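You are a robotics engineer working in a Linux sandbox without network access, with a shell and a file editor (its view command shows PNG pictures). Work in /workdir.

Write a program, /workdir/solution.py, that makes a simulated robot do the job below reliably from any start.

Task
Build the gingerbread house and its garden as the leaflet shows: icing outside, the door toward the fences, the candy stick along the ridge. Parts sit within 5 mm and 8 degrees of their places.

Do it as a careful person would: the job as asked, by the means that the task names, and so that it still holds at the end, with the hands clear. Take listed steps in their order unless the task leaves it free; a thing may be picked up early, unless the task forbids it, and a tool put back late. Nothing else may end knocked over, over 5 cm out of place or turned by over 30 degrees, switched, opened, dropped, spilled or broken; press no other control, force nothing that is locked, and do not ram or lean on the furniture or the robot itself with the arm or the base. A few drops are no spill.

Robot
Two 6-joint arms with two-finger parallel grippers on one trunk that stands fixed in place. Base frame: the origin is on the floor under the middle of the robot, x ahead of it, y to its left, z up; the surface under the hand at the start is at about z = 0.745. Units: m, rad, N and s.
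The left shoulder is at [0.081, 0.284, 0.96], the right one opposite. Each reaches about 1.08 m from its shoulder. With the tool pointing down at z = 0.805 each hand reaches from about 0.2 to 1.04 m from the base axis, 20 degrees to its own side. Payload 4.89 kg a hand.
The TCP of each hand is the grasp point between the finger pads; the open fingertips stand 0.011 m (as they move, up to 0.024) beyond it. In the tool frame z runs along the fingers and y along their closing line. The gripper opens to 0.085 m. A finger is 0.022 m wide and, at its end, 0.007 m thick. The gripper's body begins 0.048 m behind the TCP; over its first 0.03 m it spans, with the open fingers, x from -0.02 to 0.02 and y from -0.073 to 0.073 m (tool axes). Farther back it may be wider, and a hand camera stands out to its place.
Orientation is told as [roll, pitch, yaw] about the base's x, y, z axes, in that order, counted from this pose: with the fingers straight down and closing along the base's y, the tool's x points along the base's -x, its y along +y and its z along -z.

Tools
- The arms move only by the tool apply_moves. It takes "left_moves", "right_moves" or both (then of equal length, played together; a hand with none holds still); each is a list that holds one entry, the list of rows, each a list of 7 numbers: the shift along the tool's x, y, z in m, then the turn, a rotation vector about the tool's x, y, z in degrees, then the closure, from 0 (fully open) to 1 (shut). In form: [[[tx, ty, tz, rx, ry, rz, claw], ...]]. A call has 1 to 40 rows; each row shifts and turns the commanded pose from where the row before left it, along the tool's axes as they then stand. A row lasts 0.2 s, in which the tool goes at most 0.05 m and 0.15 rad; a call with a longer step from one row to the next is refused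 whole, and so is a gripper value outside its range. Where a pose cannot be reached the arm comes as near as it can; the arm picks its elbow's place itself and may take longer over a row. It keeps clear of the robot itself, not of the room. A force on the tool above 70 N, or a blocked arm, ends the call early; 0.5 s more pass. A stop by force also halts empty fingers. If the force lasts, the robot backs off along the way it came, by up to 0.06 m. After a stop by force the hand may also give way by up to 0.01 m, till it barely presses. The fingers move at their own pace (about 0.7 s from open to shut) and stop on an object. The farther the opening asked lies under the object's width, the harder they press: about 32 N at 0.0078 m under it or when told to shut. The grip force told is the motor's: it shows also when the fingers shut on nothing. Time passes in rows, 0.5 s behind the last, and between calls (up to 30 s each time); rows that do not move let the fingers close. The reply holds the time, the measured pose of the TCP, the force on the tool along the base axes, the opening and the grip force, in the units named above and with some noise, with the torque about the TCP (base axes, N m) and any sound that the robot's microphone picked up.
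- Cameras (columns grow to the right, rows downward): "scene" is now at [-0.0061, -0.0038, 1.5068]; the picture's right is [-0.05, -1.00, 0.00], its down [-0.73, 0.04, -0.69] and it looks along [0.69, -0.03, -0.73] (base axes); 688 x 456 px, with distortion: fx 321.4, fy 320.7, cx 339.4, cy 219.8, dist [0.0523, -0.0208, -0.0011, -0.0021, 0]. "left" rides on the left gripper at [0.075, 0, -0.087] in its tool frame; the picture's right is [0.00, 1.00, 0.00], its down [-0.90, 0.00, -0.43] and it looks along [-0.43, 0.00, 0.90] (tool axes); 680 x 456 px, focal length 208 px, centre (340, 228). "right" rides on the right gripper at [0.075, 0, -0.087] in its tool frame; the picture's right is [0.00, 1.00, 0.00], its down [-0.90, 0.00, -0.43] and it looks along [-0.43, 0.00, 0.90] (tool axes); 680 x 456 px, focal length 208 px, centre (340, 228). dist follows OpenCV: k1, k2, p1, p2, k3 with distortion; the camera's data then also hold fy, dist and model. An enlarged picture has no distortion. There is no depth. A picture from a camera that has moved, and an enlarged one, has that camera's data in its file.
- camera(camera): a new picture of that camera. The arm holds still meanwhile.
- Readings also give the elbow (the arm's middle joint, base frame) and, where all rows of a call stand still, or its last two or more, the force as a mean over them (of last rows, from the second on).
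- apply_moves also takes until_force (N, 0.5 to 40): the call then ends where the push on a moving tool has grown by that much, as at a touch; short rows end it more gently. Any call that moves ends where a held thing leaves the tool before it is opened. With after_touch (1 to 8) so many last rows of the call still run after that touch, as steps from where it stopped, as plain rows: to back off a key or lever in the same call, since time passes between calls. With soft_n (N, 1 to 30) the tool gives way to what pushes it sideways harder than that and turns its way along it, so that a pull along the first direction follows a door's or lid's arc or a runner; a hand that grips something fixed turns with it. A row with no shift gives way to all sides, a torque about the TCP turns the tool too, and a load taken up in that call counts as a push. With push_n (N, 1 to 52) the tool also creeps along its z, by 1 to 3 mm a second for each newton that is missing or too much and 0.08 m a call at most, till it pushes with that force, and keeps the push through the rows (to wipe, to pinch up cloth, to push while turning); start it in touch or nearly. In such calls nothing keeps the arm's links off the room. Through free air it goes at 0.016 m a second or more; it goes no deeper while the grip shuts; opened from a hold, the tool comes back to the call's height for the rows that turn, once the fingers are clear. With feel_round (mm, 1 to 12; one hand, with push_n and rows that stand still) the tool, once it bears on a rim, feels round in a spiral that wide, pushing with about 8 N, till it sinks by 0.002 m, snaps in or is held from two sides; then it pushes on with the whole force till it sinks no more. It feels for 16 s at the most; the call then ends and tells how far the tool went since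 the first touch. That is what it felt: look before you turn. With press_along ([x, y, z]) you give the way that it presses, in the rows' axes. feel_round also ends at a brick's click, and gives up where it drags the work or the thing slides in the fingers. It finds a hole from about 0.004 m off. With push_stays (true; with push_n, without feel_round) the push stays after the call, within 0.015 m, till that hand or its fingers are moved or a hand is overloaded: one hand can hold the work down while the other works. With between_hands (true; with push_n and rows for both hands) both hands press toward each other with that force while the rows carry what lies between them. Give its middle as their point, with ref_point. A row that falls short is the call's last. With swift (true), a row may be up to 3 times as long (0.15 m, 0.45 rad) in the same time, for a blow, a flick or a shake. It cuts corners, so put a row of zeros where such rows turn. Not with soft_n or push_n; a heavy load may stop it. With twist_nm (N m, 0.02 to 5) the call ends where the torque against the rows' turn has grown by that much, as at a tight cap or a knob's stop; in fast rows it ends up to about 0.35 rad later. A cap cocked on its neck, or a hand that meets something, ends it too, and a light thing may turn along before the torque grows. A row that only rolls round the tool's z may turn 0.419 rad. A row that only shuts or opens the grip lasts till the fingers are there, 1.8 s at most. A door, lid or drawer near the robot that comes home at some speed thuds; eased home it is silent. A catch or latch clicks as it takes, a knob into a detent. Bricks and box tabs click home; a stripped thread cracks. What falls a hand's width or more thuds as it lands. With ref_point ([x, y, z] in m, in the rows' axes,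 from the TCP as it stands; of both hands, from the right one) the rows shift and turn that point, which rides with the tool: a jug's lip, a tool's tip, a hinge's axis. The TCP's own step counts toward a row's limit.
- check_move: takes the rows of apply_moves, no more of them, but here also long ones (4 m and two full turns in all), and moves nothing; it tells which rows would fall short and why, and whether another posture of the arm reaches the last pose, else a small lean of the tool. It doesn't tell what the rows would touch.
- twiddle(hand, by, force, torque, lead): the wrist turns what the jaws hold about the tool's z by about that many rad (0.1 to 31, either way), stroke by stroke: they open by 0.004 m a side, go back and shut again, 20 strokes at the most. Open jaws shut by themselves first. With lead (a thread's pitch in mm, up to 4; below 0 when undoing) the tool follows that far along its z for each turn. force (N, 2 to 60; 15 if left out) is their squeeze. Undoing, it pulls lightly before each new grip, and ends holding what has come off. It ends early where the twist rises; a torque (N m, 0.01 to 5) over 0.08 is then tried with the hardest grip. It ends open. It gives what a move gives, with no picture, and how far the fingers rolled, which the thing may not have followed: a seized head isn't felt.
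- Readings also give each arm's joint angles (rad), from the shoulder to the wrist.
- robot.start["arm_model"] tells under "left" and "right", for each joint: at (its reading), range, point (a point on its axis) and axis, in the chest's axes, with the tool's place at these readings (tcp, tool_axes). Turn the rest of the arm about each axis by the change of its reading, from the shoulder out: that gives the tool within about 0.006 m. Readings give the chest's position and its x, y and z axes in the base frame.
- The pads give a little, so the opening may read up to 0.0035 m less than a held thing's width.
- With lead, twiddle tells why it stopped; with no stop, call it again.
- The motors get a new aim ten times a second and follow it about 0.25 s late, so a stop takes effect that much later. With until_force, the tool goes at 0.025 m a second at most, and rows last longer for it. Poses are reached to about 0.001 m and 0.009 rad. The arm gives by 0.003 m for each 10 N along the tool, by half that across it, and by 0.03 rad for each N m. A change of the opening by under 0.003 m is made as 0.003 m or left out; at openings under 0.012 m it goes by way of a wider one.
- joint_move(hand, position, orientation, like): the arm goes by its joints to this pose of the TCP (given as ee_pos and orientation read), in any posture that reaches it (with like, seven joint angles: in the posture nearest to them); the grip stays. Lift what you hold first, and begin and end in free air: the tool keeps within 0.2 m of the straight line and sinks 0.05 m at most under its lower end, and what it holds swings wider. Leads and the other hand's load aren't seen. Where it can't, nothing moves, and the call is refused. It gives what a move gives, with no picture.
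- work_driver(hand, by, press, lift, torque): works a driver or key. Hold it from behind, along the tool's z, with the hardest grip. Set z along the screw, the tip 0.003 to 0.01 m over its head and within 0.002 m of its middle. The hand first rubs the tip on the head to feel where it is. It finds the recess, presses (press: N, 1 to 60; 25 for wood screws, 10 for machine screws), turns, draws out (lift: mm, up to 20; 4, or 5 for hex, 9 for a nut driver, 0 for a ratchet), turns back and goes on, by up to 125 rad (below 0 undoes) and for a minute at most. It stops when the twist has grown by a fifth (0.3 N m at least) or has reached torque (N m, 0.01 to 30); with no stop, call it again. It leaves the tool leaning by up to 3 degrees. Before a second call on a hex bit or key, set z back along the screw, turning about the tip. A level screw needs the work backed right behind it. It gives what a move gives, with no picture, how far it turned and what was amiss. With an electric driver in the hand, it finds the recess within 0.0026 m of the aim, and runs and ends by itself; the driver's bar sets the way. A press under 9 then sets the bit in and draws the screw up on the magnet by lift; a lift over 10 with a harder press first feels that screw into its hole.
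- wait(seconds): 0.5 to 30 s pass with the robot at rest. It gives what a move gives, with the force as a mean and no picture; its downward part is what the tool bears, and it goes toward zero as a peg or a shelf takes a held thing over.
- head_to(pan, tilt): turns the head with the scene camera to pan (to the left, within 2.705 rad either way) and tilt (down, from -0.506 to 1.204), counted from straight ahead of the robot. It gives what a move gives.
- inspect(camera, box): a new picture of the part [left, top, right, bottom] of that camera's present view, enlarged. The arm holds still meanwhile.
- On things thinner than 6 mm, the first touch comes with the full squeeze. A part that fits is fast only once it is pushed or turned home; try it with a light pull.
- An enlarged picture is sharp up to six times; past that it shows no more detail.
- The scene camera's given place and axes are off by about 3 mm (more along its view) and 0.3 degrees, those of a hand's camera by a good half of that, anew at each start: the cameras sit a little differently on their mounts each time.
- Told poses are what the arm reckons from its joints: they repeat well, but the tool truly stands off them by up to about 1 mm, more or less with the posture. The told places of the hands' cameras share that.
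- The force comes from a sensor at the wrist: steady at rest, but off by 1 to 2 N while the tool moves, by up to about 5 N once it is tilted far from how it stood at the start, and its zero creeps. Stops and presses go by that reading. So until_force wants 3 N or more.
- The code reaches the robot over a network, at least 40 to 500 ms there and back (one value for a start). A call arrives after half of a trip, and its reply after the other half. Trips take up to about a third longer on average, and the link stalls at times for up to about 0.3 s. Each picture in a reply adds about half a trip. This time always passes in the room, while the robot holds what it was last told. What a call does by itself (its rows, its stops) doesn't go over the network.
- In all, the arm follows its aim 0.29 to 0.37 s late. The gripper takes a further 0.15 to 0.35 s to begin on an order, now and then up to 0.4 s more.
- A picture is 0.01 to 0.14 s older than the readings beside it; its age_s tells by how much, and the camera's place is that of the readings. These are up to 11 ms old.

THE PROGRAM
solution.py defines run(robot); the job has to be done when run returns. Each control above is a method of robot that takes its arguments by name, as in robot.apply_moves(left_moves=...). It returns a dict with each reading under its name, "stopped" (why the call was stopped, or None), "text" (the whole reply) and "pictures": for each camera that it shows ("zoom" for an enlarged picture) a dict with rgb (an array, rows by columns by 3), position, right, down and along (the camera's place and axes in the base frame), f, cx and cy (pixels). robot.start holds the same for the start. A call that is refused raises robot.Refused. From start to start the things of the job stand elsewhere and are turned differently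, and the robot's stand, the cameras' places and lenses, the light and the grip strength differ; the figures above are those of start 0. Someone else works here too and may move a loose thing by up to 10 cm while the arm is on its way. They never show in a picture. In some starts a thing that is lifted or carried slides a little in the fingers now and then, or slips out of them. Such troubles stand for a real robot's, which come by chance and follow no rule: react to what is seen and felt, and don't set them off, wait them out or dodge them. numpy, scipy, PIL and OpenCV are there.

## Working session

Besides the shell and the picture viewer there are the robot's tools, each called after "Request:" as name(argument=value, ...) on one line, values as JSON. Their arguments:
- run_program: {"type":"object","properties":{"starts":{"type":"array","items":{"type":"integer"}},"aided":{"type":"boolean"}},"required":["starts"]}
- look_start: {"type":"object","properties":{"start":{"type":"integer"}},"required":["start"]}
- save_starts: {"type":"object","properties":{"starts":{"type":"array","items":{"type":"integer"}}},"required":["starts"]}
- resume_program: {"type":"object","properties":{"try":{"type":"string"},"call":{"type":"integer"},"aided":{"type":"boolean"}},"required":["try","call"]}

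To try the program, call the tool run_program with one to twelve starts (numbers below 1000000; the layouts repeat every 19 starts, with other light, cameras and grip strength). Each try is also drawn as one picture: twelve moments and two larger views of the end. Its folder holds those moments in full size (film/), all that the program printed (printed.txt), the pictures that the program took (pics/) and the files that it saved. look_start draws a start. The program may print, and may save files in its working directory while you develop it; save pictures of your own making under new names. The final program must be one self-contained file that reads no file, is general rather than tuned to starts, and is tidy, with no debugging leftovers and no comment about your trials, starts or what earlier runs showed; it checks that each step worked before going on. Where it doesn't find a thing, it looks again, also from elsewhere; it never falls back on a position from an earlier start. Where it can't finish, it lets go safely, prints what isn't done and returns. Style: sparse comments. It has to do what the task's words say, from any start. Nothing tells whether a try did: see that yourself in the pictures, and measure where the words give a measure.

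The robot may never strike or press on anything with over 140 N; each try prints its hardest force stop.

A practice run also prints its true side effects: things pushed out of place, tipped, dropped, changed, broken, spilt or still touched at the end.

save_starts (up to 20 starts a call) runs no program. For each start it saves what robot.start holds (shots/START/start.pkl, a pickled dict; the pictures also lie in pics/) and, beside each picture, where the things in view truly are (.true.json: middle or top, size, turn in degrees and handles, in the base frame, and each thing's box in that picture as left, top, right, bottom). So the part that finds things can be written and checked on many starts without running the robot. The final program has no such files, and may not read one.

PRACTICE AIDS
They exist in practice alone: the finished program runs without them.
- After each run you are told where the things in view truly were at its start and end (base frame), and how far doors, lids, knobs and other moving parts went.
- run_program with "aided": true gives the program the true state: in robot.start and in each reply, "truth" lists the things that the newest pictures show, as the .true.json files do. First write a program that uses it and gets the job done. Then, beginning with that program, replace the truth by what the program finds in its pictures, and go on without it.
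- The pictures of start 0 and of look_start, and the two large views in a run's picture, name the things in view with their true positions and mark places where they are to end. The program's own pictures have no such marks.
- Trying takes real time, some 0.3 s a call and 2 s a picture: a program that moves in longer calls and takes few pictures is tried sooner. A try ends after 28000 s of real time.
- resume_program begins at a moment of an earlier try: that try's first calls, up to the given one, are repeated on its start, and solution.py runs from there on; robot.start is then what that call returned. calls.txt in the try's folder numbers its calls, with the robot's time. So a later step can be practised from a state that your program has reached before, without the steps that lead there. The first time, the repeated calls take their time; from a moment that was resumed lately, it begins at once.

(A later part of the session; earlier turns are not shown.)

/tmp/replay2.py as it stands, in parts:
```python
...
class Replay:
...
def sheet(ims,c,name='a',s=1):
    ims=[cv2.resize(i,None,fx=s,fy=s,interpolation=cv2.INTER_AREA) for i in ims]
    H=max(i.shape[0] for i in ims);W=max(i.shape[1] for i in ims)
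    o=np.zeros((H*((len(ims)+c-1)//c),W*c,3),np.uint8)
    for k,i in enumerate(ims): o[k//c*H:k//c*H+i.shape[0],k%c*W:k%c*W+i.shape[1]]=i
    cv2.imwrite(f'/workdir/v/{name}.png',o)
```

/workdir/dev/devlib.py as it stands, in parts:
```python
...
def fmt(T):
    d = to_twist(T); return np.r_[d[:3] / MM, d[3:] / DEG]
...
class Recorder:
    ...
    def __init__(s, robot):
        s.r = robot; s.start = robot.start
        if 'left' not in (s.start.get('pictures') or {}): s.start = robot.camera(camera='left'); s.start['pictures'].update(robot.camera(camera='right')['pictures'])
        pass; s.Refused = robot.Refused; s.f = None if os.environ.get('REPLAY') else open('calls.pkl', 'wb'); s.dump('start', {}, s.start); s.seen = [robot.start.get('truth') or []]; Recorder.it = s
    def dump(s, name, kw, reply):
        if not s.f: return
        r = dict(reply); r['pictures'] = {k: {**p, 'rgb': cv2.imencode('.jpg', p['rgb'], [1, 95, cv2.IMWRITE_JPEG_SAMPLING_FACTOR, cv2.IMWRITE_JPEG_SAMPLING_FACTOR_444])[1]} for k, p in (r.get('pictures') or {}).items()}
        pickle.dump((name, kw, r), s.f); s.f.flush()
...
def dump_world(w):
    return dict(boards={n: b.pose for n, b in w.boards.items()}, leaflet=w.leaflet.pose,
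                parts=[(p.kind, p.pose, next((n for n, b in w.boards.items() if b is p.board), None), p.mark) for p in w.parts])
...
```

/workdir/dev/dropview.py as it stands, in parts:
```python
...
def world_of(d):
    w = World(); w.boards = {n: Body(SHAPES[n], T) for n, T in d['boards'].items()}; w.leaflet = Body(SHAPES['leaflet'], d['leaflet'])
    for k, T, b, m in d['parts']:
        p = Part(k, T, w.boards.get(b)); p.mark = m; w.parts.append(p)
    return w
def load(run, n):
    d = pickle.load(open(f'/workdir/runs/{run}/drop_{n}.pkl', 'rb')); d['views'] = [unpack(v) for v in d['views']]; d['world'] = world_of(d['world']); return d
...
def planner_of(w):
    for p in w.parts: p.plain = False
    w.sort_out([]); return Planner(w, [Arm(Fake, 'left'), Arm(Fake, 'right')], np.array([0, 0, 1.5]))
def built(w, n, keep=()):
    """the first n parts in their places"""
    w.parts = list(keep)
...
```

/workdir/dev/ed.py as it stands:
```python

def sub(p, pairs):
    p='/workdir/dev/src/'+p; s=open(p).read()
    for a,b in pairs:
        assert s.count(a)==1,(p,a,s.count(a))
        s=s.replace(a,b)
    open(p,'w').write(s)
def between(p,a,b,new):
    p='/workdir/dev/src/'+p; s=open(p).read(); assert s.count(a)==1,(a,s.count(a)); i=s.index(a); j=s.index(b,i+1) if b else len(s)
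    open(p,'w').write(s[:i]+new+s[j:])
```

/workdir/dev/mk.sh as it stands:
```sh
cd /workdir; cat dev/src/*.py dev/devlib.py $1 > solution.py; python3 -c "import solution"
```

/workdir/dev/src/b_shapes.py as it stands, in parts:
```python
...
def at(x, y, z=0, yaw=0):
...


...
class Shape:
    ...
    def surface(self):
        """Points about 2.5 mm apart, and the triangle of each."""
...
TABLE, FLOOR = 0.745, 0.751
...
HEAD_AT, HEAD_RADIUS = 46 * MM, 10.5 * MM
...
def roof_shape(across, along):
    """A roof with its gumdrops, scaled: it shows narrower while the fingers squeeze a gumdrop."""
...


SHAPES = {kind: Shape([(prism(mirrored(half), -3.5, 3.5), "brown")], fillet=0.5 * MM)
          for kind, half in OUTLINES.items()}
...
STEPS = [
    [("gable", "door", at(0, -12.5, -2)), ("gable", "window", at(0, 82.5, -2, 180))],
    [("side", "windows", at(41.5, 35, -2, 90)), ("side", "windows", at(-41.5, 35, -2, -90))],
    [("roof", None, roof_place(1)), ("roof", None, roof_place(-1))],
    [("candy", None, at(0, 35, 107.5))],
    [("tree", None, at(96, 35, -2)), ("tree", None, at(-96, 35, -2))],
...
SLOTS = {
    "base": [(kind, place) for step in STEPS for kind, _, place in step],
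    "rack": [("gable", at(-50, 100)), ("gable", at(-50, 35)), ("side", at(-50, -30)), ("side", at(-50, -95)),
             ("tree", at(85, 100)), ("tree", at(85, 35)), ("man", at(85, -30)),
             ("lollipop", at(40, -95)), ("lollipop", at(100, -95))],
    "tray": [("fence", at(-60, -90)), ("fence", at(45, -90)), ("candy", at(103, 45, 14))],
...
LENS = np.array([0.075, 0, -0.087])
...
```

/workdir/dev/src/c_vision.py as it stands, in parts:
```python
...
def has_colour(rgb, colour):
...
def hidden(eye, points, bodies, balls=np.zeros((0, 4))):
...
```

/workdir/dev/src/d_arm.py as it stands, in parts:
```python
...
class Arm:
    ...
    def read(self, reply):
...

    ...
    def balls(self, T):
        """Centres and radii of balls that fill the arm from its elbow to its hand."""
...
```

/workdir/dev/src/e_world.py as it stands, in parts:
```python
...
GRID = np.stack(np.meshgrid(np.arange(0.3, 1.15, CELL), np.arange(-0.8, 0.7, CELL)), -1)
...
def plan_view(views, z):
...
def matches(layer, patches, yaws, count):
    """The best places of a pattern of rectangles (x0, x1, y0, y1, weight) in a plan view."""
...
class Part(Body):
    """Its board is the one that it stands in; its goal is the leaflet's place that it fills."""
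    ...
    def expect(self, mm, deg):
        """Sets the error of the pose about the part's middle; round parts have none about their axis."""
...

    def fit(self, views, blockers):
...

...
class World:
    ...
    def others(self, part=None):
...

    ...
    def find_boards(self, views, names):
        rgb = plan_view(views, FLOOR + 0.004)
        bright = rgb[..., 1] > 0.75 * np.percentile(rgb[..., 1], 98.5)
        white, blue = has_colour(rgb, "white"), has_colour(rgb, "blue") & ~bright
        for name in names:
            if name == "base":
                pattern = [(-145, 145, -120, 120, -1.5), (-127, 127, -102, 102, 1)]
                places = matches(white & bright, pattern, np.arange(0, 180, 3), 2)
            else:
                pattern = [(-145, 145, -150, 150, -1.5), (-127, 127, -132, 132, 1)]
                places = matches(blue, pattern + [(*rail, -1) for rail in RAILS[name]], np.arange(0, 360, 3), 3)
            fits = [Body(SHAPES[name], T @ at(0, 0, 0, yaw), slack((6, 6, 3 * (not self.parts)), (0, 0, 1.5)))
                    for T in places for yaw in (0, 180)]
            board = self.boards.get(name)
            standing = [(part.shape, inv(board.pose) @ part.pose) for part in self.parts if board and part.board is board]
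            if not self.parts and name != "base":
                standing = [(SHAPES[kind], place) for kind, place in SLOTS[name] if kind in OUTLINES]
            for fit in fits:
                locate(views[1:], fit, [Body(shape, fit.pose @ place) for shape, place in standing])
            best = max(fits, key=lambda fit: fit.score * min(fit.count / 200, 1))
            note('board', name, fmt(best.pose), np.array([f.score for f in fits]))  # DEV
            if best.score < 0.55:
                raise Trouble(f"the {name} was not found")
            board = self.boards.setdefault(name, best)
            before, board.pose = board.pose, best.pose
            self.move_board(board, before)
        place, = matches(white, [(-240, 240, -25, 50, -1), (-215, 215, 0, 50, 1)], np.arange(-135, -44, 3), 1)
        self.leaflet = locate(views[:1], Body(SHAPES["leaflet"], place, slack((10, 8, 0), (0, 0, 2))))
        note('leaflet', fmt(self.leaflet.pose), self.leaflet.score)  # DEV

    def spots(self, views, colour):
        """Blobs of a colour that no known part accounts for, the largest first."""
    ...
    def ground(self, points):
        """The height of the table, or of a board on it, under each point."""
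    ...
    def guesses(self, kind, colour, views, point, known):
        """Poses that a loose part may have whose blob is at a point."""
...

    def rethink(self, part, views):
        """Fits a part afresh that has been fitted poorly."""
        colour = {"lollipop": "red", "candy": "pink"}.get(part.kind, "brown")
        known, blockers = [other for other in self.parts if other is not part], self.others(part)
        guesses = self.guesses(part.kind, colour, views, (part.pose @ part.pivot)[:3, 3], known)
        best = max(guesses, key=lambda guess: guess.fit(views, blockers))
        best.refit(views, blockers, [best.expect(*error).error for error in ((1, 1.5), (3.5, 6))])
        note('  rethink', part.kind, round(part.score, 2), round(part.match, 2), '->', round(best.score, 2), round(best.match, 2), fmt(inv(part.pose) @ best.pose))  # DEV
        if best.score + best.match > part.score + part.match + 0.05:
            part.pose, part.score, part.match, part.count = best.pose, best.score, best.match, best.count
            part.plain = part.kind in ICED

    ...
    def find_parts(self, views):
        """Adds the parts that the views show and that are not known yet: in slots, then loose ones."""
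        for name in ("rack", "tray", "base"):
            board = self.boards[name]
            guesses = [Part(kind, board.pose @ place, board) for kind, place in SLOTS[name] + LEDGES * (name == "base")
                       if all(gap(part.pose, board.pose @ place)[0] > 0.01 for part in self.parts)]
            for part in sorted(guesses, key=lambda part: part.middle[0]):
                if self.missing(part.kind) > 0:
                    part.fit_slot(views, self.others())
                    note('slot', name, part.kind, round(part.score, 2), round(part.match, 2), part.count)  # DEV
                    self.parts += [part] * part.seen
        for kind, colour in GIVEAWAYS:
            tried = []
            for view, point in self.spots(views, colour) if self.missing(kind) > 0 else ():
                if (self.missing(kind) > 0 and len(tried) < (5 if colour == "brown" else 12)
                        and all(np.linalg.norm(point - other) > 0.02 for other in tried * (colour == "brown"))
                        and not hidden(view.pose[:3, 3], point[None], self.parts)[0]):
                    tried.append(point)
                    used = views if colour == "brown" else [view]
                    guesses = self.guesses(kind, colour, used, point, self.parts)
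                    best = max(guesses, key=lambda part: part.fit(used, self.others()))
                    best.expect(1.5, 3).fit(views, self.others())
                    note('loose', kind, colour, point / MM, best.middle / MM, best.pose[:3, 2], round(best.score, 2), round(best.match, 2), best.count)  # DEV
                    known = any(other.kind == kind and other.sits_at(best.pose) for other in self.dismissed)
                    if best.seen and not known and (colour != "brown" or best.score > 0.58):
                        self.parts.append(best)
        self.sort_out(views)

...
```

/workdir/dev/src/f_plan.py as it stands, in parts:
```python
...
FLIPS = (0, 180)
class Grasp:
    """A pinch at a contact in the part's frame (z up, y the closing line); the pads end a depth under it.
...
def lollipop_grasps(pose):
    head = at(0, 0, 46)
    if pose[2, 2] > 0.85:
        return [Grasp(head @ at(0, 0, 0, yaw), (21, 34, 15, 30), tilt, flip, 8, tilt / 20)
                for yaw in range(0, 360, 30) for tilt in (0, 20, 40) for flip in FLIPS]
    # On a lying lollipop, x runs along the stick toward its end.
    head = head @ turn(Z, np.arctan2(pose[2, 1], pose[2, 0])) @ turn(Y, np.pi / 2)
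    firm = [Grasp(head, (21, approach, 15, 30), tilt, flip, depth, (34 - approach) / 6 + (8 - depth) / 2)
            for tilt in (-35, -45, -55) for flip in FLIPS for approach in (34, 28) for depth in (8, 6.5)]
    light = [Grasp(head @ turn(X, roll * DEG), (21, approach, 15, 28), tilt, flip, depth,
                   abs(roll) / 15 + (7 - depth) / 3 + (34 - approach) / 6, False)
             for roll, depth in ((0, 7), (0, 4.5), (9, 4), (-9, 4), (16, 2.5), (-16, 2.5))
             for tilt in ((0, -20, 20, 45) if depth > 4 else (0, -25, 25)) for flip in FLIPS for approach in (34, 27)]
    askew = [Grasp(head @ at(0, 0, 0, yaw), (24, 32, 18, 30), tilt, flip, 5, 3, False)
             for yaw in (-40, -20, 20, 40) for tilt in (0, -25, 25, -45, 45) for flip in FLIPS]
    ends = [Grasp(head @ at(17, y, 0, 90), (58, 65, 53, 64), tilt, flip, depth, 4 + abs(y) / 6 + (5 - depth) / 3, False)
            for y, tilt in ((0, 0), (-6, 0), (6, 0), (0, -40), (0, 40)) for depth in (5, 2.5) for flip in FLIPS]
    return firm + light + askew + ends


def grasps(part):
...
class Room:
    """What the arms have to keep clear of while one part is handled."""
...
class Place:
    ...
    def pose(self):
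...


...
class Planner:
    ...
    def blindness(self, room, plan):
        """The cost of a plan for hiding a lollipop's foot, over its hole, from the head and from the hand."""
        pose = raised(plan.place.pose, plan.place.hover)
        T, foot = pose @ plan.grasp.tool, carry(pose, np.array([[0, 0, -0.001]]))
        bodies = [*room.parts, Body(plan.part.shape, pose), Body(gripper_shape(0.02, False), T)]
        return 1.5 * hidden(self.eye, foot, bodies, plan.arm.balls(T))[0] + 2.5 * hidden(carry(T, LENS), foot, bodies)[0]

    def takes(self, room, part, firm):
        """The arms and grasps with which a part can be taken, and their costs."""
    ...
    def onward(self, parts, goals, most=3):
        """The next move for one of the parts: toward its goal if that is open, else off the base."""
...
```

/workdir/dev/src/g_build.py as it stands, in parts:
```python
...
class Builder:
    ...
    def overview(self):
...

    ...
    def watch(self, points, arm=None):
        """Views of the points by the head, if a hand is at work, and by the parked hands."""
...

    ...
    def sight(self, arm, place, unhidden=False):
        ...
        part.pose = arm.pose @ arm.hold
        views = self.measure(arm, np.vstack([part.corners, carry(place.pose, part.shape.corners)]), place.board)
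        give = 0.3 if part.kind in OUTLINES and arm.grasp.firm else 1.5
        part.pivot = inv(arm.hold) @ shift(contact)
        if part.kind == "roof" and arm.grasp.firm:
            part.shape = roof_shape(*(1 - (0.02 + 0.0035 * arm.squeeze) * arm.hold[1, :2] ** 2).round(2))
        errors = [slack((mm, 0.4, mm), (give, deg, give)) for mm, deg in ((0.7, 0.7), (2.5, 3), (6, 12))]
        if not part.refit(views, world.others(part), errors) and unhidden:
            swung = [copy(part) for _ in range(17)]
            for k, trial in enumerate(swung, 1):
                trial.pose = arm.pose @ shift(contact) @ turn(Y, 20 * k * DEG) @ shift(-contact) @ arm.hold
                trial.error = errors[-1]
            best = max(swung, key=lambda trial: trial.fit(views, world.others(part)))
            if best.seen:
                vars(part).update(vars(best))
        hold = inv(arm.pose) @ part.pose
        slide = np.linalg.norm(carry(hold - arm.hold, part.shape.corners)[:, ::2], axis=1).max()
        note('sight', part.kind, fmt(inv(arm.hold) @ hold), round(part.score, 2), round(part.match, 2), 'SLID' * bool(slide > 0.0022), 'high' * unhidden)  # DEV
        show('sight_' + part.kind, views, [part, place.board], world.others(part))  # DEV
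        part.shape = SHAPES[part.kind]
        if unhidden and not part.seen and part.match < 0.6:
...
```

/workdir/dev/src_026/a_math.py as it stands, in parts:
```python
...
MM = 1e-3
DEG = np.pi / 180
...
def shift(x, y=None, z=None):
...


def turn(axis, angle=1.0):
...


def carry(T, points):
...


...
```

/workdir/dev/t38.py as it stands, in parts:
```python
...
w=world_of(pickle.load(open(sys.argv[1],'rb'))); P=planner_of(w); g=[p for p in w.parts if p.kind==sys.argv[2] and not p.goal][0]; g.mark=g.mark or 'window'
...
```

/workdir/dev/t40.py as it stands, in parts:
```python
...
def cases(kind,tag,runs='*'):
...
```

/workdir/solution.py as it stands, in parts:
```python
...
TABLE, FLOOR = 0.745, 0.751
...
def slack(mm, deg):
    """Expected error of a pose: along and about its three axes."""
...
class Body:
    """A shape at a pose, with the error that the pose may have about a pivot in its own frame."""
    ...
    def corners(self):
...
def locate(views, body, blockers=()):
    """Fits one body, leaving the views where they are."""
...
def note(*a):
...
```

View /workdir/v/a.png

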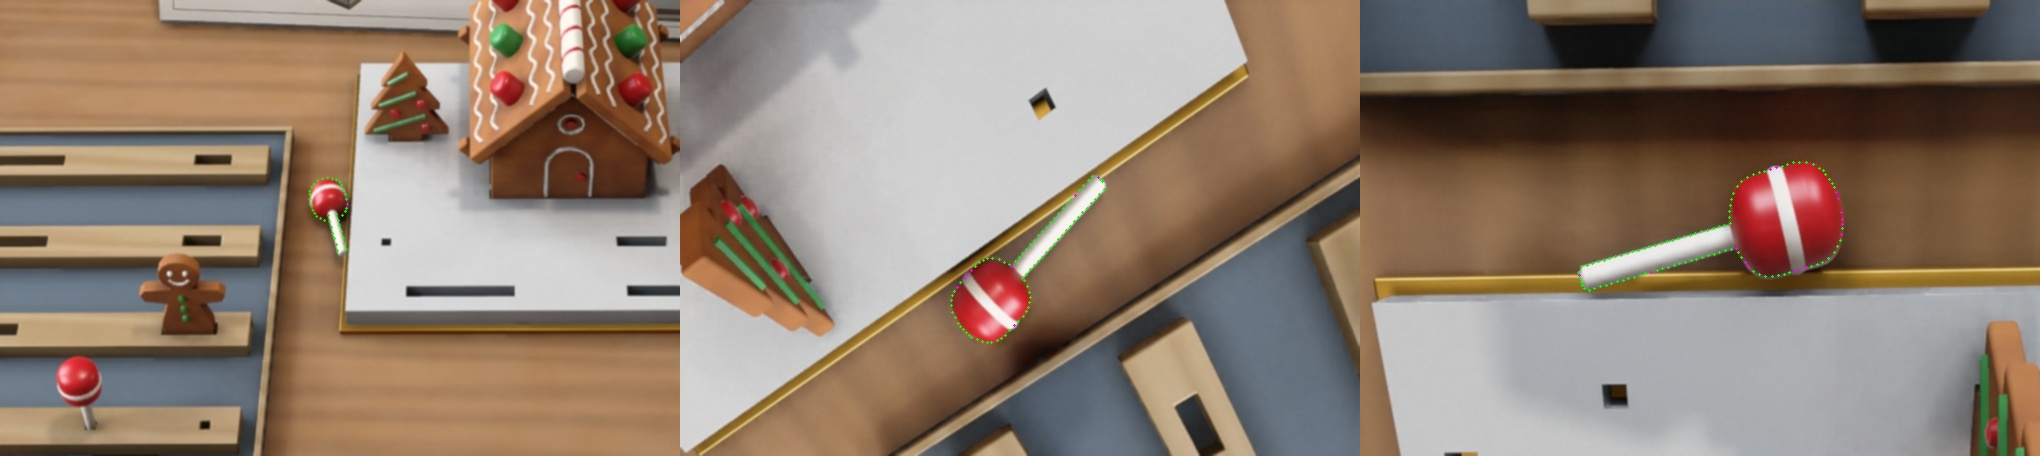

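```bash
cd /workdir; python3 - <<'E'
exec(open('/workdir/dev/ed.py').read())
sub('f_plan.py',[('''            for y, tilt in ((0, 0), (-6, 0), (6, 0), (0, -40), (0, 40)) for depth in (5, 2.5) for flip in FLIPS]
    return firm + light + askew + ends''','''            for y, tilt in ((0, 0), (-6, 0), (6, 0), (0, -40), (0, 40)) for depth in (5, 2.5) for flip in FLIPS]
    shoulders = [Grasp(head @ turn(X, roll * DEG) @ at(0, y, 0, 90), (23, 29, 18, 29), 0, flip, -3, 6 + abs(y) / 4, False)
                 for roll in (0, -20, 20, -40, 40) for y in (0, -4, 4, -7, 7) for flip in FLIPS]
    return firm + light + askew + ends + shoulders'''),
('''        """The cost of a plan for hiding a lollipop's foot, over its hole, from the head and from the hand."""''','''        """The cost of a plan for hiding a lollipop's foot, over its hole, from the hand or from those who watch."""'''),
('''        return 1.5 * hidden(self.eye, foot, bodies, plan.arm.balls(T))[0] + 2.5 * hidden(carry(T, LENS), foot, bodies)[0]''',
'''        eyes = [self.eye] + [carry(arm.home, LENS) for arm in self.arms if arm is not plan.arm]
        blind = [hidden(eye, foot, bodies, plan.arm.balls(T))[0] for eye in eyes]
        return blind[0] + 3 * all(blind) + 2.5 * hidden(carry(T, LENS), foot, bodies)[0]''')])
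E
cat > dev/t47.py <<'E'
import sys
exec(open('/workdir/dev/dropview.py').read())
rng=np.random.default_rng(int(sys.argv[1])); t0=time.time(); res=[]
files=[sorted(glob.glob(r+'/w*.pkl'))[0] for r in sorted(glob.glob('/workdir/runs/02[89]_*'))]
S=SHAPES['lollipop'].surface[0]
def clear(w,room,T):
    P=carry(T,S)
    near=room.points[np.linalg.norm(room.points-T[:3,3],axis=1)<0.08]
    return (P[:,2]-w.ground(P)).min(), (KDTree(near).query(P)[0].min() if len(near) else 1)
while time.time()-t0<float(sys.argv[2]):
    f=files[rng.integers(len(files))]; w=world_of(pickle.load(open(f,'rb'))); rack=w.boards['rack']
    keep=[p for p in w.parts if p.kind in('fence','man')]
    built(w,9,keep); k=rng.integers(2)
    w.parts.append(Part('lollipop',rack.pose@at((40,100)[1-k],-95),rack))
    room=Room(w); a=rng.uniform(0,6.28); r=rng.uniform(0.02,0.14)
    c=carry(rack.pose,np.array([(0.04,0.1)[k],-0.095,0]))+r*np.array([np.cos(a),np.sin(a),0]); c[2]=w.ground(c[None])[0]+0.0106
    R=turn(Z,rng.uniform(0,6.28))@turn(Y,rng.choice([90,100])*DEG); T=shift(c)@R@shift(0,0,-HEAD_AT)
    ok=lambda T:(lambda g:g[0]>-0.0003 and g[1]>0.002)(clear(w,room,T))
    if not ok(T): continue
    d=R[:3,1]*rng.choice([-1,1])*0.001; n=0
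    while n<60 and ok(shift(d)@T) and abs(w.ground(carry(shift(d)@T,np.array([[0,0,HEAD_AT]])))[0]+0.0106-c[2])<1e-4: T=shift(d)@T; n+=1
    g=Part('lollipop',T); w.parts.append(g); P=planner_of(w)
    goals=[s for s in STEPS[5] if s[0]=='lollipop']
    room=Room(w,g); tk=P.takes(room,g,False)
    kinds=sorted({(round(gr.width/MM),gr.firm) for _,gr,_ in tk})
    plan=P.onward([g],goals) if len(tk)<25 else 'many'
    where={n:carry(inv(b.pose),carry(T,np.array([0,0,HEAD_AT])))[:2]/MM for n,b in w.boards.items() if n!='tray'}
    if len(tk)<25: print(len(res),f[-20:-9],'rolled',n,len(tk),kinds,where,'dir',(inv(rack.pose)@T)[:2,2],'PLAN' if plan else 'NONE',plan and (round(plan.cost,1),round(plan.grasp.width/MM)),flush=True)
    if not plan: pickle.dump(dump_world(w),open(f'/tmp/lolly_{sys.argv[1]}_{len(res)}.pkl','wb'))
    res.append(bool(plan))
print(sum(res),len(res))
E
export OMP_NUM_THREADS=1; python3 dev/t38.py /workdir/runs/029_start116/w473.pkl lollipop | cut -c1-300; (python3 dev/t47.py 1 240 > /tmp/o.txt 2>&1 & python3 dev/t47.py 2 240 > /tmp/n.txt 2>&1; wait); cat /tmp/o.txt /tmp/n.txt | sed 's/array//g' | cut -c1-220
```

```text
tree left 0.0 [  0.     0.    70.25   0.   180.     0.  ] 0.007 0.024 FINAL [-96.  35.  -2.   0.   0.   0.] [0, 0] 0.34322428703308105
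None 40 [('left', np.float64(7.3), 3), ('right', np.float64(7.3), 3), ('left', np.float64(7.3), 3), ('right', np.float64(7.3), 3), ('left', np.float64(7.8), 3), ('right', np.float64(7.8), 3), ('left', np.float64(7.8), 3), ('right', np.float64(7.8), 3), ('left', np.float64(8.5), 20), ('right', np.flo
('side', array([ 0.77, -0.01,  0.78])) 40 [('left', np.float64(7.3), 3), ('right', np.float64(7.3), 3), ('left', np.float64(7.3), 3), ('right', np.float64(7.3), 3), ('left', np.float64(7.8), 3), ('right', np.float64(7.8), 3), ('left', np.float64(7.8), 3), ('right', np.float64(7.8), 3), ('left', np.f
2 29_start111 rolled 9 18 [(23, False), (58, False)] {'base': ([-253.13,   18.72]), 'rack': ([91.87, -6.62])} dir [ 0.99 -0.17] PLAN (np.float64(19.2), 58)
24 29_start111 rolled 8 0 [] {'base': ([-249.59,  -34.92]), 'rack': ([ 96.68, -60.16])} dir [ 0.94 -0.35] NONE None
48 28_start107 rolled 5 0 [] {'base': ([ 109.76, -232.86]), 'rack': ([ 82.43, -99.94])} dir [-0.79 -0.62] NONE None
56 29_start113 rolled 26 0 [] {'base': ([-254.76, -137.7 ]), 'rack': ([  61.51, -105.73])} dir [ 0.72 -0.69] NONE None
60 28_start105 rolled 15 24 [(58, False)] {'base': ([-138.91,  176.25]), 'rack': ([ 97.31, -68.65])} dir [-0.84  0.55] PLAN (np.float64(16.9), 58)
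71 29_start114 rolled 18 0 [] {'base': ([-217.1 , -175.67]), 'rack': ([ 84.74, -93.85])} dir [ 0.13 -0.99] NONE None
107 29_start111 rolled 4 0 [] {'base': ([-279.54,  -70.38]), 'rack': ([ 67.58, -96.33])} dir [ 0.96 -0.29] NONE None
120 29_start115 rolled 18 12 [(23, False)] {'base': ([-196.69, -131.22]), 'rack': ([100.91, -70.89])} dir [-0.94 -0.35] PLAN (np.float64(18.9), 23)
162 167
41 28_start109 rolled 5 0 [] {'base': ([-291.87, -197.99]), 'rack': ([ 10.57, -89.93])} dir [-0.92  0.39] NONE None
47 28_start106 rolled 27 19 [(21, False), (24, False)] {'base': ([139.7 , -72.06]), 'rack': ([ 197.19, -172.48])} dir [-0.57  0.82] PLAN (np.float64(16.6), 21)
58 28_start105 rolled 8 16 [(24, False), (58, False)] {'base': ([-60.65, 187.62]), 'rack': ([110.7 ,   9.29])} dir [-0.59 -0.8 ] PLAN (np.float64(15.9), 24)
76 29_start116 rolled 43 14 [(21, False), (24, False)] {'base': ([ -66.13, -114.86]), 'rack': ([230.23, -31.12])} dir [-0.46  0.89] PLAN (np.float64(15.8), 21)
93 29_start118 rolled 15 14 [(23, False)] {'base': ([139.15,  41.22]), 'rack': ([ 172.26, -106.68])} dir [0.5  0.87] PLAN (np.float64(23.2), 23)
99 28_start106 rolled 13 0 [] {'base': ([  90.52, -214.35]), 'rack': ([ 65.55, -99.39])} dir [-0.95 -0.31] NONE None
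135 29_start117 rolled 8 15 [(23, False)] {'base': ([233.96,  81.74]), 'rack': ([ 71.33, -53.53])} dir [ 0.99 -0.16] PLAN (np.float64(17.6), 23)
134 136
```

```bash
cd /workdir; sh dev/mk.sh; tail -16 runs/029_start116/calls.txt | cut -c1-100
```

```text
503 847.4 s inspect
504 847.6 s inspect
505 847.8 s inspect
506 858.7 s apply_moves
507 858.8 s inspect
508 859.1 s inspect
509 859.3 s inspect
510 859.5 s inspect
511 859.8 s inspect
512 860.0 s inspect
513 864.7 s inspect
514 864.9 s inspect
515 865.2 s inspect
516 865.4 s inspect
517 865.6 s inspect
518 865.9 s inspect
```

Request:
resume_program(try="029_start116", call=506)

```text
start 116: the program crashed; ended at 859 s after 2 calls; force stops 0; side effects: none; picture: runs/034_start116/film.png
truly, at the start (base frame, m): slotted house base middle [0.733, -0.051, 0.753], turned -90.0 degrees; door gable middle [0.685, 0.295, 0.802], turned -90.0 degrees; window gable middle [0.75, 0.295, 0.802], turned -90.0 degrees; gingerbread side middle [0.62, 0.295, 0.778], turned -90.0 degrees; gingerbread side middle [0.555, 0.295, 0.778], turned -90.0 degrees; gingerbread tree middle [0.75, 0.16, 0.79], turned -90.0 degrees; gingerbread tree middle [0.685, 0.16, 0.79], turned -90.0 degrees; red lollipop middle [0.555, 0.205, 0.78], turned -90.0 degrees; red lollipop middle [0.706, 0.086, 0.756], turned -59.0 degrees; gingerbread man middle [0.62, 0.16, 0.784], turned -90.0 degrees; gingerbread fence middle [0.6, -0.286, 0.769], turned -97.0 degrees; gingerbread fence middle [0.587, -0.39, 0.769], turned -97.0 degrees; gingerbread roof middle [0.736, -0.285, 0.761], turned -97.0 degrees; gingerbread roof middle [0.723, -0.389, 0.761], turned -97.0 degrees; candy stick middle [0.714, -0.464, 0.765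], turned -97.0 degrees; roof board middle [0.682, -0.357, 0.755], turned -97.0 degrees
truly, at the end (base frame, m): slotted house base middle [0.733, -0.051, 0.753], turned -90.0 degrees; door gable middle [0.72, -0.052, 0.8], turned -90.0 degrees; window gable middle [0.816, -0.051, 0.8], turned 90.0 degrees; gingerbread side middle [0.768, -0.093, 0.776], turned -1.0 degrees; gingerbread side middle [0.769, -0.01, 0.776], turned 180.0 degrees; gingerbread tree middle [0.768, 0.045, 0.788], turned -90.0 degrees; gingerbread tree middle [0.768, -0.147, 0.788], turned -90.0 degrees; red lollipop middle [0.684, -0.156, 0.778], turned -165.0 degrees; red lollipop middle [0.706, 0.086, 0.756], turned -59.0 degrees; gingerbread man middle [0.683, -0.093, 0.782], turned 90.0 degrees; gingerbread fence middle [0.6, -0.286, 0.769], turned -97.0 degrees; gingerbread fence middle [0.587, -0.389, 0.769], turned -97.0 degrees; gingerbread roof middle [0.77, -0.086, 0.833], turned -90.0 degrees; gingerbread roof middle [0.771, -0.017, 0.833], turned 90.0 degrees; candy stick middle [0.769, -0.051, 0.858], turned -90.0 degrees; roof board middle [0.682, -0.357, 0.755], turned -97.0 degrees
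Traceback (most recent call last):
  File "solution.py", line 2042, in run
    try: _run(robot)
         ~~~~^^^^^^^
  File "solution.py", line 2034, in run
    Builder(robot).build()
    ~~~~~~~^^^^^^^
  File "solution.py", line 1629, in __init__
    self.arms = [Arm(robot, "left"), Arm(robot, "right")]
                 ~~~^^^^^^^^^^^^^^^
  File "solution.py", line 736, in __init__
    self.read(robot.start)
    ~~~~~~~~~^^^^^^^^^^^^^
  File "solution.py", line 740, in read
    angles, position = reply[self.name + "_orientation"], reply[self.name + "_ee_pos"]
                       ~~~~~^^^^^^^^^^^^^^^^^^^^^^^^^^^^
KeyError: 'left_orientation'
```

```bash
cd /workdir; python3 - <<'E'
p='dev/devlib.py'; s=open(p).read()
a="s.start = robot.camera(camera='left'); s.start['pictures'].update(robot.camera(camera='right')['pictures'])"
assert a in s
s=s.replace(a,"s.start = dict(robot.wait(seconds=0.5)); s.start['pictures'] = {c: robot.camera(camera=c)['pictures'][c] for c in ('left', 'right')}")
open(p,'w').write(s)
E
sh dev/mk.sh
```

```text
(no output)
```

Request:
resume_program(try="029_start116", call=506)

```text
start 116: the program ran to its end; ended at 883 s after 51 calls; force stops 0; side effects: none; picture: runs/035_start116/film.png
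truly, at the start (base frame, m): slotted house base middle [0.733, -0.051, 0.753], turned -90.0 degrees; door gable middle [0.685, 0.295, 0.802], turned -90.0 degrees; window gable middle [0.75, 0.295, 0.802], turned -90.0 degrees; gingerbread side middle [0.62, 0.295, 0.778], turned -90.0 degrees; gingerbread side middle [0.555, 0.295, 0.778], turned -90.0 degrees; gingerbread tree middle [0.75, 0.16, 0.79], turned -90.0 degrees; gingerbread tree middle [0.685, 0.16, 0.79], turned -90.0 degrees; red lollipop middle [0.555, 0.205, 0.78], turned -90.0 degrees; red lollipop middle [0.706, 0.086, 0.756], turned -59.0 degrees; gingerbread man middle [0.62, 0.16, 0.784], turned -90.0 degrees; gingerbread fence middle [0.6, -0.286, 0.769], turned -97.0 degrees; gingerbread fence middle [0.587, -0.39, 0.769], turned -97.0 degrees; gingerbread roof middle [0.736, -0.285, 0.761], turned -97.0 degrees; gingerbread roof middle [0.723, -0.389, 0.761], turned -97.0 degrees; candy stick middle [0.714, -0.464, 0.765], turned -97.0 degrees; roof board middle [0.682, -0.357, 0.755], turned -97.0 degrees
truly, at the end (base frame, m): slotted house base middle [0.733, -0.051, 0.753], turned -90.0 degrees; door gable middle [0.72, -0.052, 0.8], turned -90.0 degrees; window gable middle [0.816, -0.051, 0.8], turned 90.0 degrees; gingerbread side middle [0.768, -0.093, 0.776], turned -1.0 degrees; gingerbread side middle [0.769, -0.01, 0.776], turned 180.0 degrees; gingerbread tree middle [0.768, 0.045, 0.788], turned -90.0 degrees; gingerbread tree middle [0.768, -0.147, 0.788], turned -90.0 degrees; red lollipop middle [0.684, -0.156, 0.778], turned -165.0 degrees; red lollipop middle [0.706, 0.086, 0.756], turned -59.0 degrees; gingerbread man middle [0.683, -0.093, 0.782], turned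 90.0 degrees; gingerbread fence middle [0.6, -0.286, 0.769], turned -97.0 degrees; gingerbread fence middle [0.587, -0.389, 0.769], turned -97.0 degrees; gingerbread roof middle [0.77, -0.086, 0.833], turned -90.0 degrees; gingerbread roof middle [0.771, -0.017, 0.833], turned 90.0 degrees; candy stick middle [0.769, -0.051, 0.858], turned -90.0 degrees; roof board middle [0.682, -0.357, 0.755], turned -97.0 degrees
Looking again: the base was not found.
Looking again: the base was not found.
Looking again: the base was not found.
Looking again: the base was not found.
Looking again: the base was not found.
Looking again: the base was not found.
Looking again: the base was not found.
Looking again: the base was not found.
Looking again: the base was not found.
Looking again: the base was not found.
Looking again: the base was not found.
Not done: gable, gable, side, side, roof, roof, candy, tree, tree, man, lollipop, lollipop, fence, fence
```

```bash
cd /workdir; grep "^board" runs/035_start116/log.txt | head -2; python3 - <<'E'
exec(open('/workdir/dev/ed.py').read())
sub('e_world.py',[('''    def rethink(self, part, views):''','''    def likeliest(self, guesses, views, blockers):
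        """The guess that fits best without sinking into what it lies on."""
        def worth(part):
            return part.fit(views, blockers) - np.mean(self.ground(part.corners) - part.corners[:, 2] > 0.006)

        return max(guesses, key=worth)

    def rethink(self, part, views):'''),
('''best = max(guesses, key=lambda guess: guess.fit(views, blockers))''','''best = self.likeliest(guesses, views, blockers)'''),
('''                    guesses = self.guesses(kind, colour, used, point, self.parts)
                    best = max(guesses, key=lambda part: part.fit(used, self.others()))
''','''                    best = self.likeliest(self.guesses(kind, colour, used, point, self.parts), used, self.others())
''')])
sub('g_build.py',[('''            swung = [copy(part) for _ in range(17)]
            for k, trial in enumerate(swung, 1):
                trial.pose = arm.pose @ shift(contact) @ turn(Y, 20 * k * DEG) @ shift(-contact) @ arm.hold
                trial.error = errors[-1]
''','''            angles = range(-160, 161, 20) if part.kind == "lollipop" else range(-100, 101, 20)
            swung = [copy(part) for _ in angles]
            for angle, trial in zip(angles, swung):
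                trial.pose = arm.pose @ shift(contact) @ turn(Y, angle * DEG) @ shift(-contact) @ arm.hold
                trial.error = errors[-1]
''')])
E
cat > dev/t48.py <<'E'
exec(open('/workdir/dev/t40.py').read())
for tag in ('fetch','placed','sight'):
  out=[]
  for d in list(cases('roof',tag,'029*'))[::2]:
    p=d['part']; V=d['views']; B=d['w'].others(p)
    if tag=='sight':
        hold=inv(d['tool'])@p.pose; p.shape=roof_shape(*(1 - (0.02 + 0.0035 * 10) * hold[1, :2] ** 2).round(2))
    p.expect(1.5,1.5).fit(V,B); out.append(p.score)
  print(tag,np.array(out))
E
python3 dev/t48.py; sh dev/mk.sh; cp solution.py dev/sol_036.py
```

```text
board base [980.58 105.14 751.29 -0. -0. -93.08] [0.08 0.12 0.34 0.36]
board base [980.63 105.14 751.26 -0. -0. -93.08] [0.08 0.13 0.34 0.37]
fetch [0.82 0.83 0.87 0.84 0.85 0.85 0.9  0.84 0.91 0.84 0.87 0.82 0.84 0.84 0.67 0.83 0.84 0.83 0.84]
placed [0.77 0.77 0.77 0.76 0.77 0.76 0.63 0.8 ]
sight [0.76 0.77 0.76 0.78 0.76 0.81 0.77 0.65 0.75 0.79 0.79 0.71 0.75 0.72 0.82 0.79 0.64 0.81 0.77 0.88 0.78]
```

```bash
cd /workdir; sed -i 's/np.arange(0, 180, 3), 2)/np.arange(0, 180, 3), 4)/' dev/src/e_world.py; cat > dev/t49.py <<'E'
exec(open('/workdir/dev/dropview.py').read())
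r=Replay('035_start116'); b=Builder(r); V=b.overview()
w=World()
try: w.find_boards(V,SLOTS)
except Trouble as t: print(t)
print(open('log.txt').read()[-700:])
rgb=plan_view(V,FLOOR+0.004); bright = rgb[..., 1] > 0.75 * np.percentile(rgb[..., 1], 98.5)
m=has_colour(rgb,'white')
print([fmt(T) for T in matches(m&bright,[(-145, 145, -120, 120, -1.5), (-127, 127, -102, 102, 1)],np.arange(0,180,3),4)])
sheet([rgb[:,:,::-1].clip(0,255).astype(np.uint8),np.dstack([m,m&bright,m&bright]).astype(np.uint8)*255],2,s=2)
E
python3 dev/t49.py
```

```text
    #0 862.1 l [489.9 439.7 1100.1] F [0.2 -0.9 -1.8] w 23.9 g 0.0   
    #0 863.8 r [490.1 -440.1 1099.9] F [-1.5 -0.6 1.4] w 23.6 g 0.0   
board base [734. -46.36 747.54 0. -0. -89.79] [0.07 0.12 0.34 0.36 0.04 0.05 0.51 0.72]
board rack [649.09 249.81 747.82 -0. 0. -89.74] [0.96 0.67 0.4 0.36 0.12 0.07]
board tray [683.99 -351.95 747.88 -0. -0. -96.89] [0.99 0.75 0.24 0.26 0.77 0.76]
leaflet [633.51 -132.78 751. 0. 0. -93.35] 0.18811881188118812

[array([612., 560., 751.,   0.,   0.,   3.]), array([976., 108., 751.,   0.,   0.,  87.]), array([800., 632., 751.,   0.,   0.,  30.]), array([736., -48., 751.,   0.,   0.,  90.])]
```

View /workdir/v/a.png

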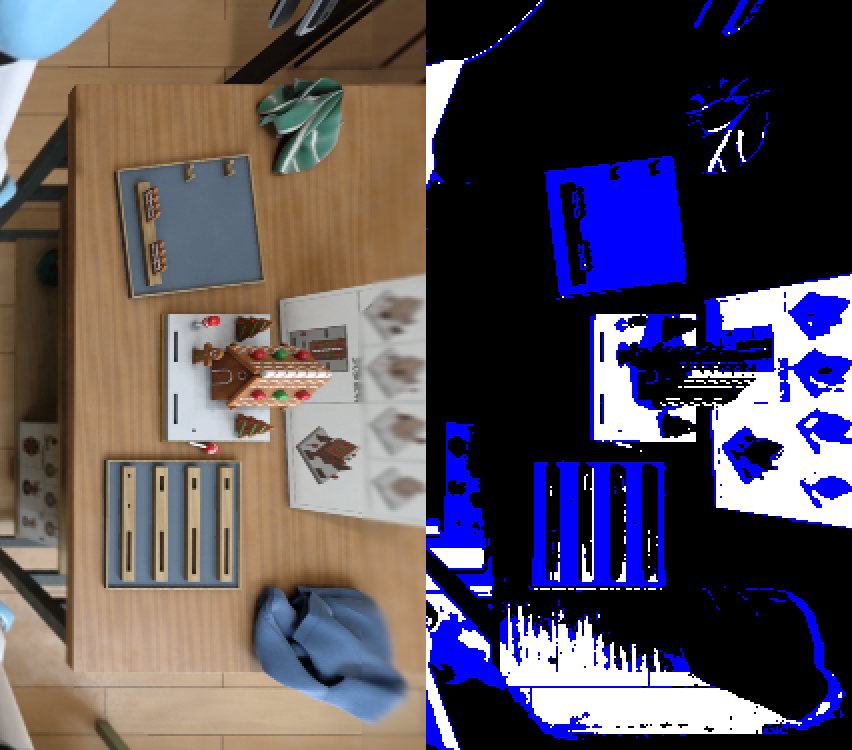

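```bash
cd /workdir; for d in runs/02[89]_*; do echo $d $(grep "^leaflet" $d/log.txt | awk '{printf "(%s %s %s %.2f) ", $2,$3,$7,$NF}'); done | cut -c1-260
```

```text
runs/028_start105 ([895.39 -97.43 -82.34] 0.70) ([895.82 -95.1 -82.1 0.70) ([895.87 -95.22 -82.08] 0.70)
runs/028_start106 ([894.88 -91.5 -101.16] 0.70) ([895.16 -89.03 -101.05] 0.70)
runs/028_start107 ([944.52 -160.91 -81.85] 0.77) ([953.26 -166.34 -82.19] 0.64) ([953.75 -166.75 -82.08] 0.63)
runs/028_start108 ([883.4 -110.02 -90.31] 0.70) ([879.7 -113.71 -90.28] 0.70) ([879.77 -113.7 -90.28] 0.70) ([879.24 -113.49 -90.28] 0.69)
runs/028_start109 ([891.35 -206.6 -89.21] 0.95) ([893.76 -209.22 -90.09] 0.72)
runs/028_start110 ([897.57 -80.51 -90.65] 0.52) ([895.07 -79.73 -88.77] 0.70)
runs/029_start111 ([917.56 -15.57 -89.95] 0.49) ([912.9 -19.2 -89.89] 0.70) ([912.97 -19.18 -89.9 0.70) ([912.42 -19.12 -89.94] 0.68) ([912.49 -19.03 -89.97] 0.67)
runs/029_start112 ([906.47 -135.52 -81.65] 0.49) ([908.87 -136.14 -79.69] 0.62) ([907.33 -133.37 -80.63] 0.52)
runs/029_start113 ([895.85 26.34 -75.5 0.70) ([897.34 29.93 -75.37] 0.71) ([897.06 29.87 -75.36] 0.68)
runs/029_start114 ([929.28 14.77 -98.84] 0.70) ([934.55 25.2 -98.2 0.70) ([933.53 25.62 -98.36] 0.64) ([933.48 25.74 -98.37] 0.64)
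runs/029_start115 ([898.84 -96.63 -78.04] 0.58) ([890.43 -95.69 -78.01] 0.61) ([890.52 -96.09 -77.99] 0.60) ([890.39 -95.94 -78. 0.55)
runs/029_start116 ([877.66 4.93 -92.76] 0.70) ([880.85 -0.91 -92.71] 0.70) ([644.94 -140.76 -90.2 0.36) ([880.51 -0.49 -92.91] 0.62) ([643.6 29.52 -89.1 0.44) ([643.61 29.56 -89.11] 0.44)
runs/029_start117 ([955.97 -129.05 -78.45] 0.48) ([952.97 -126.36 -79.03] 0.65) ([952.97 -126.28 -79.03] 0.64)
runs/029_start118 ([895. -6.22 -90.4 0.48) ([882.58 -13.72 -90.73] 0.71) ([882.55 -13.99 -90.68] 0.71) ([882.51 -14.03 -90.68] 0.72)
```

```bash
cd /workdir; python3 - <<'E'
exec(open('/workdir/dev/ed.py').read())
between('e_world.py','''        place, = matches(white, [(-240''','''    def spots(''','''        white &= self.ground(np.dstack([GRID, np.zeros(white.shape)])) == TABLE
        place, = matches(white, [(-240, 240, -25, 50, -1), (-215, 215, 0, 50, 1)], np.arange(-135, -44, 3), 1)
        leaflet = locate(views[:1], Body(SHAPES["leaflet"], place, slack((10, 8, 0), (0, 0, 2))), self.parts)
        note('leaflet', fmt(leaflet.pose), leaflet.score)  # DEV
        if not self.leaflet or leaflet.score > min(self.leaflet.score, 0.55):
            self.leaflet = leaflet

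''')
E
python3 dev/t49.py | grep leaflet; sh dev/mk.sh; cp solution.py dev/sol_036.py; python3 -c "
print([(s,s%19) for s in range(119,140)])"
```

```text
leaflet [877.38 5.06 751. 0. -0. -92.82] 0.6206896551724138
[(119, 5), (120, 6), (121, 7), (122, 8), (123, 9), (124, 10), (125, 11), (126, 12), (127, 13), (128, 14), (129, 15), (130, 16), (131, 17), (132, 18), (133, 0), (134, 1), (135, 2), (136, 3), (137, 4), (138, 5), (139, 6)]
```

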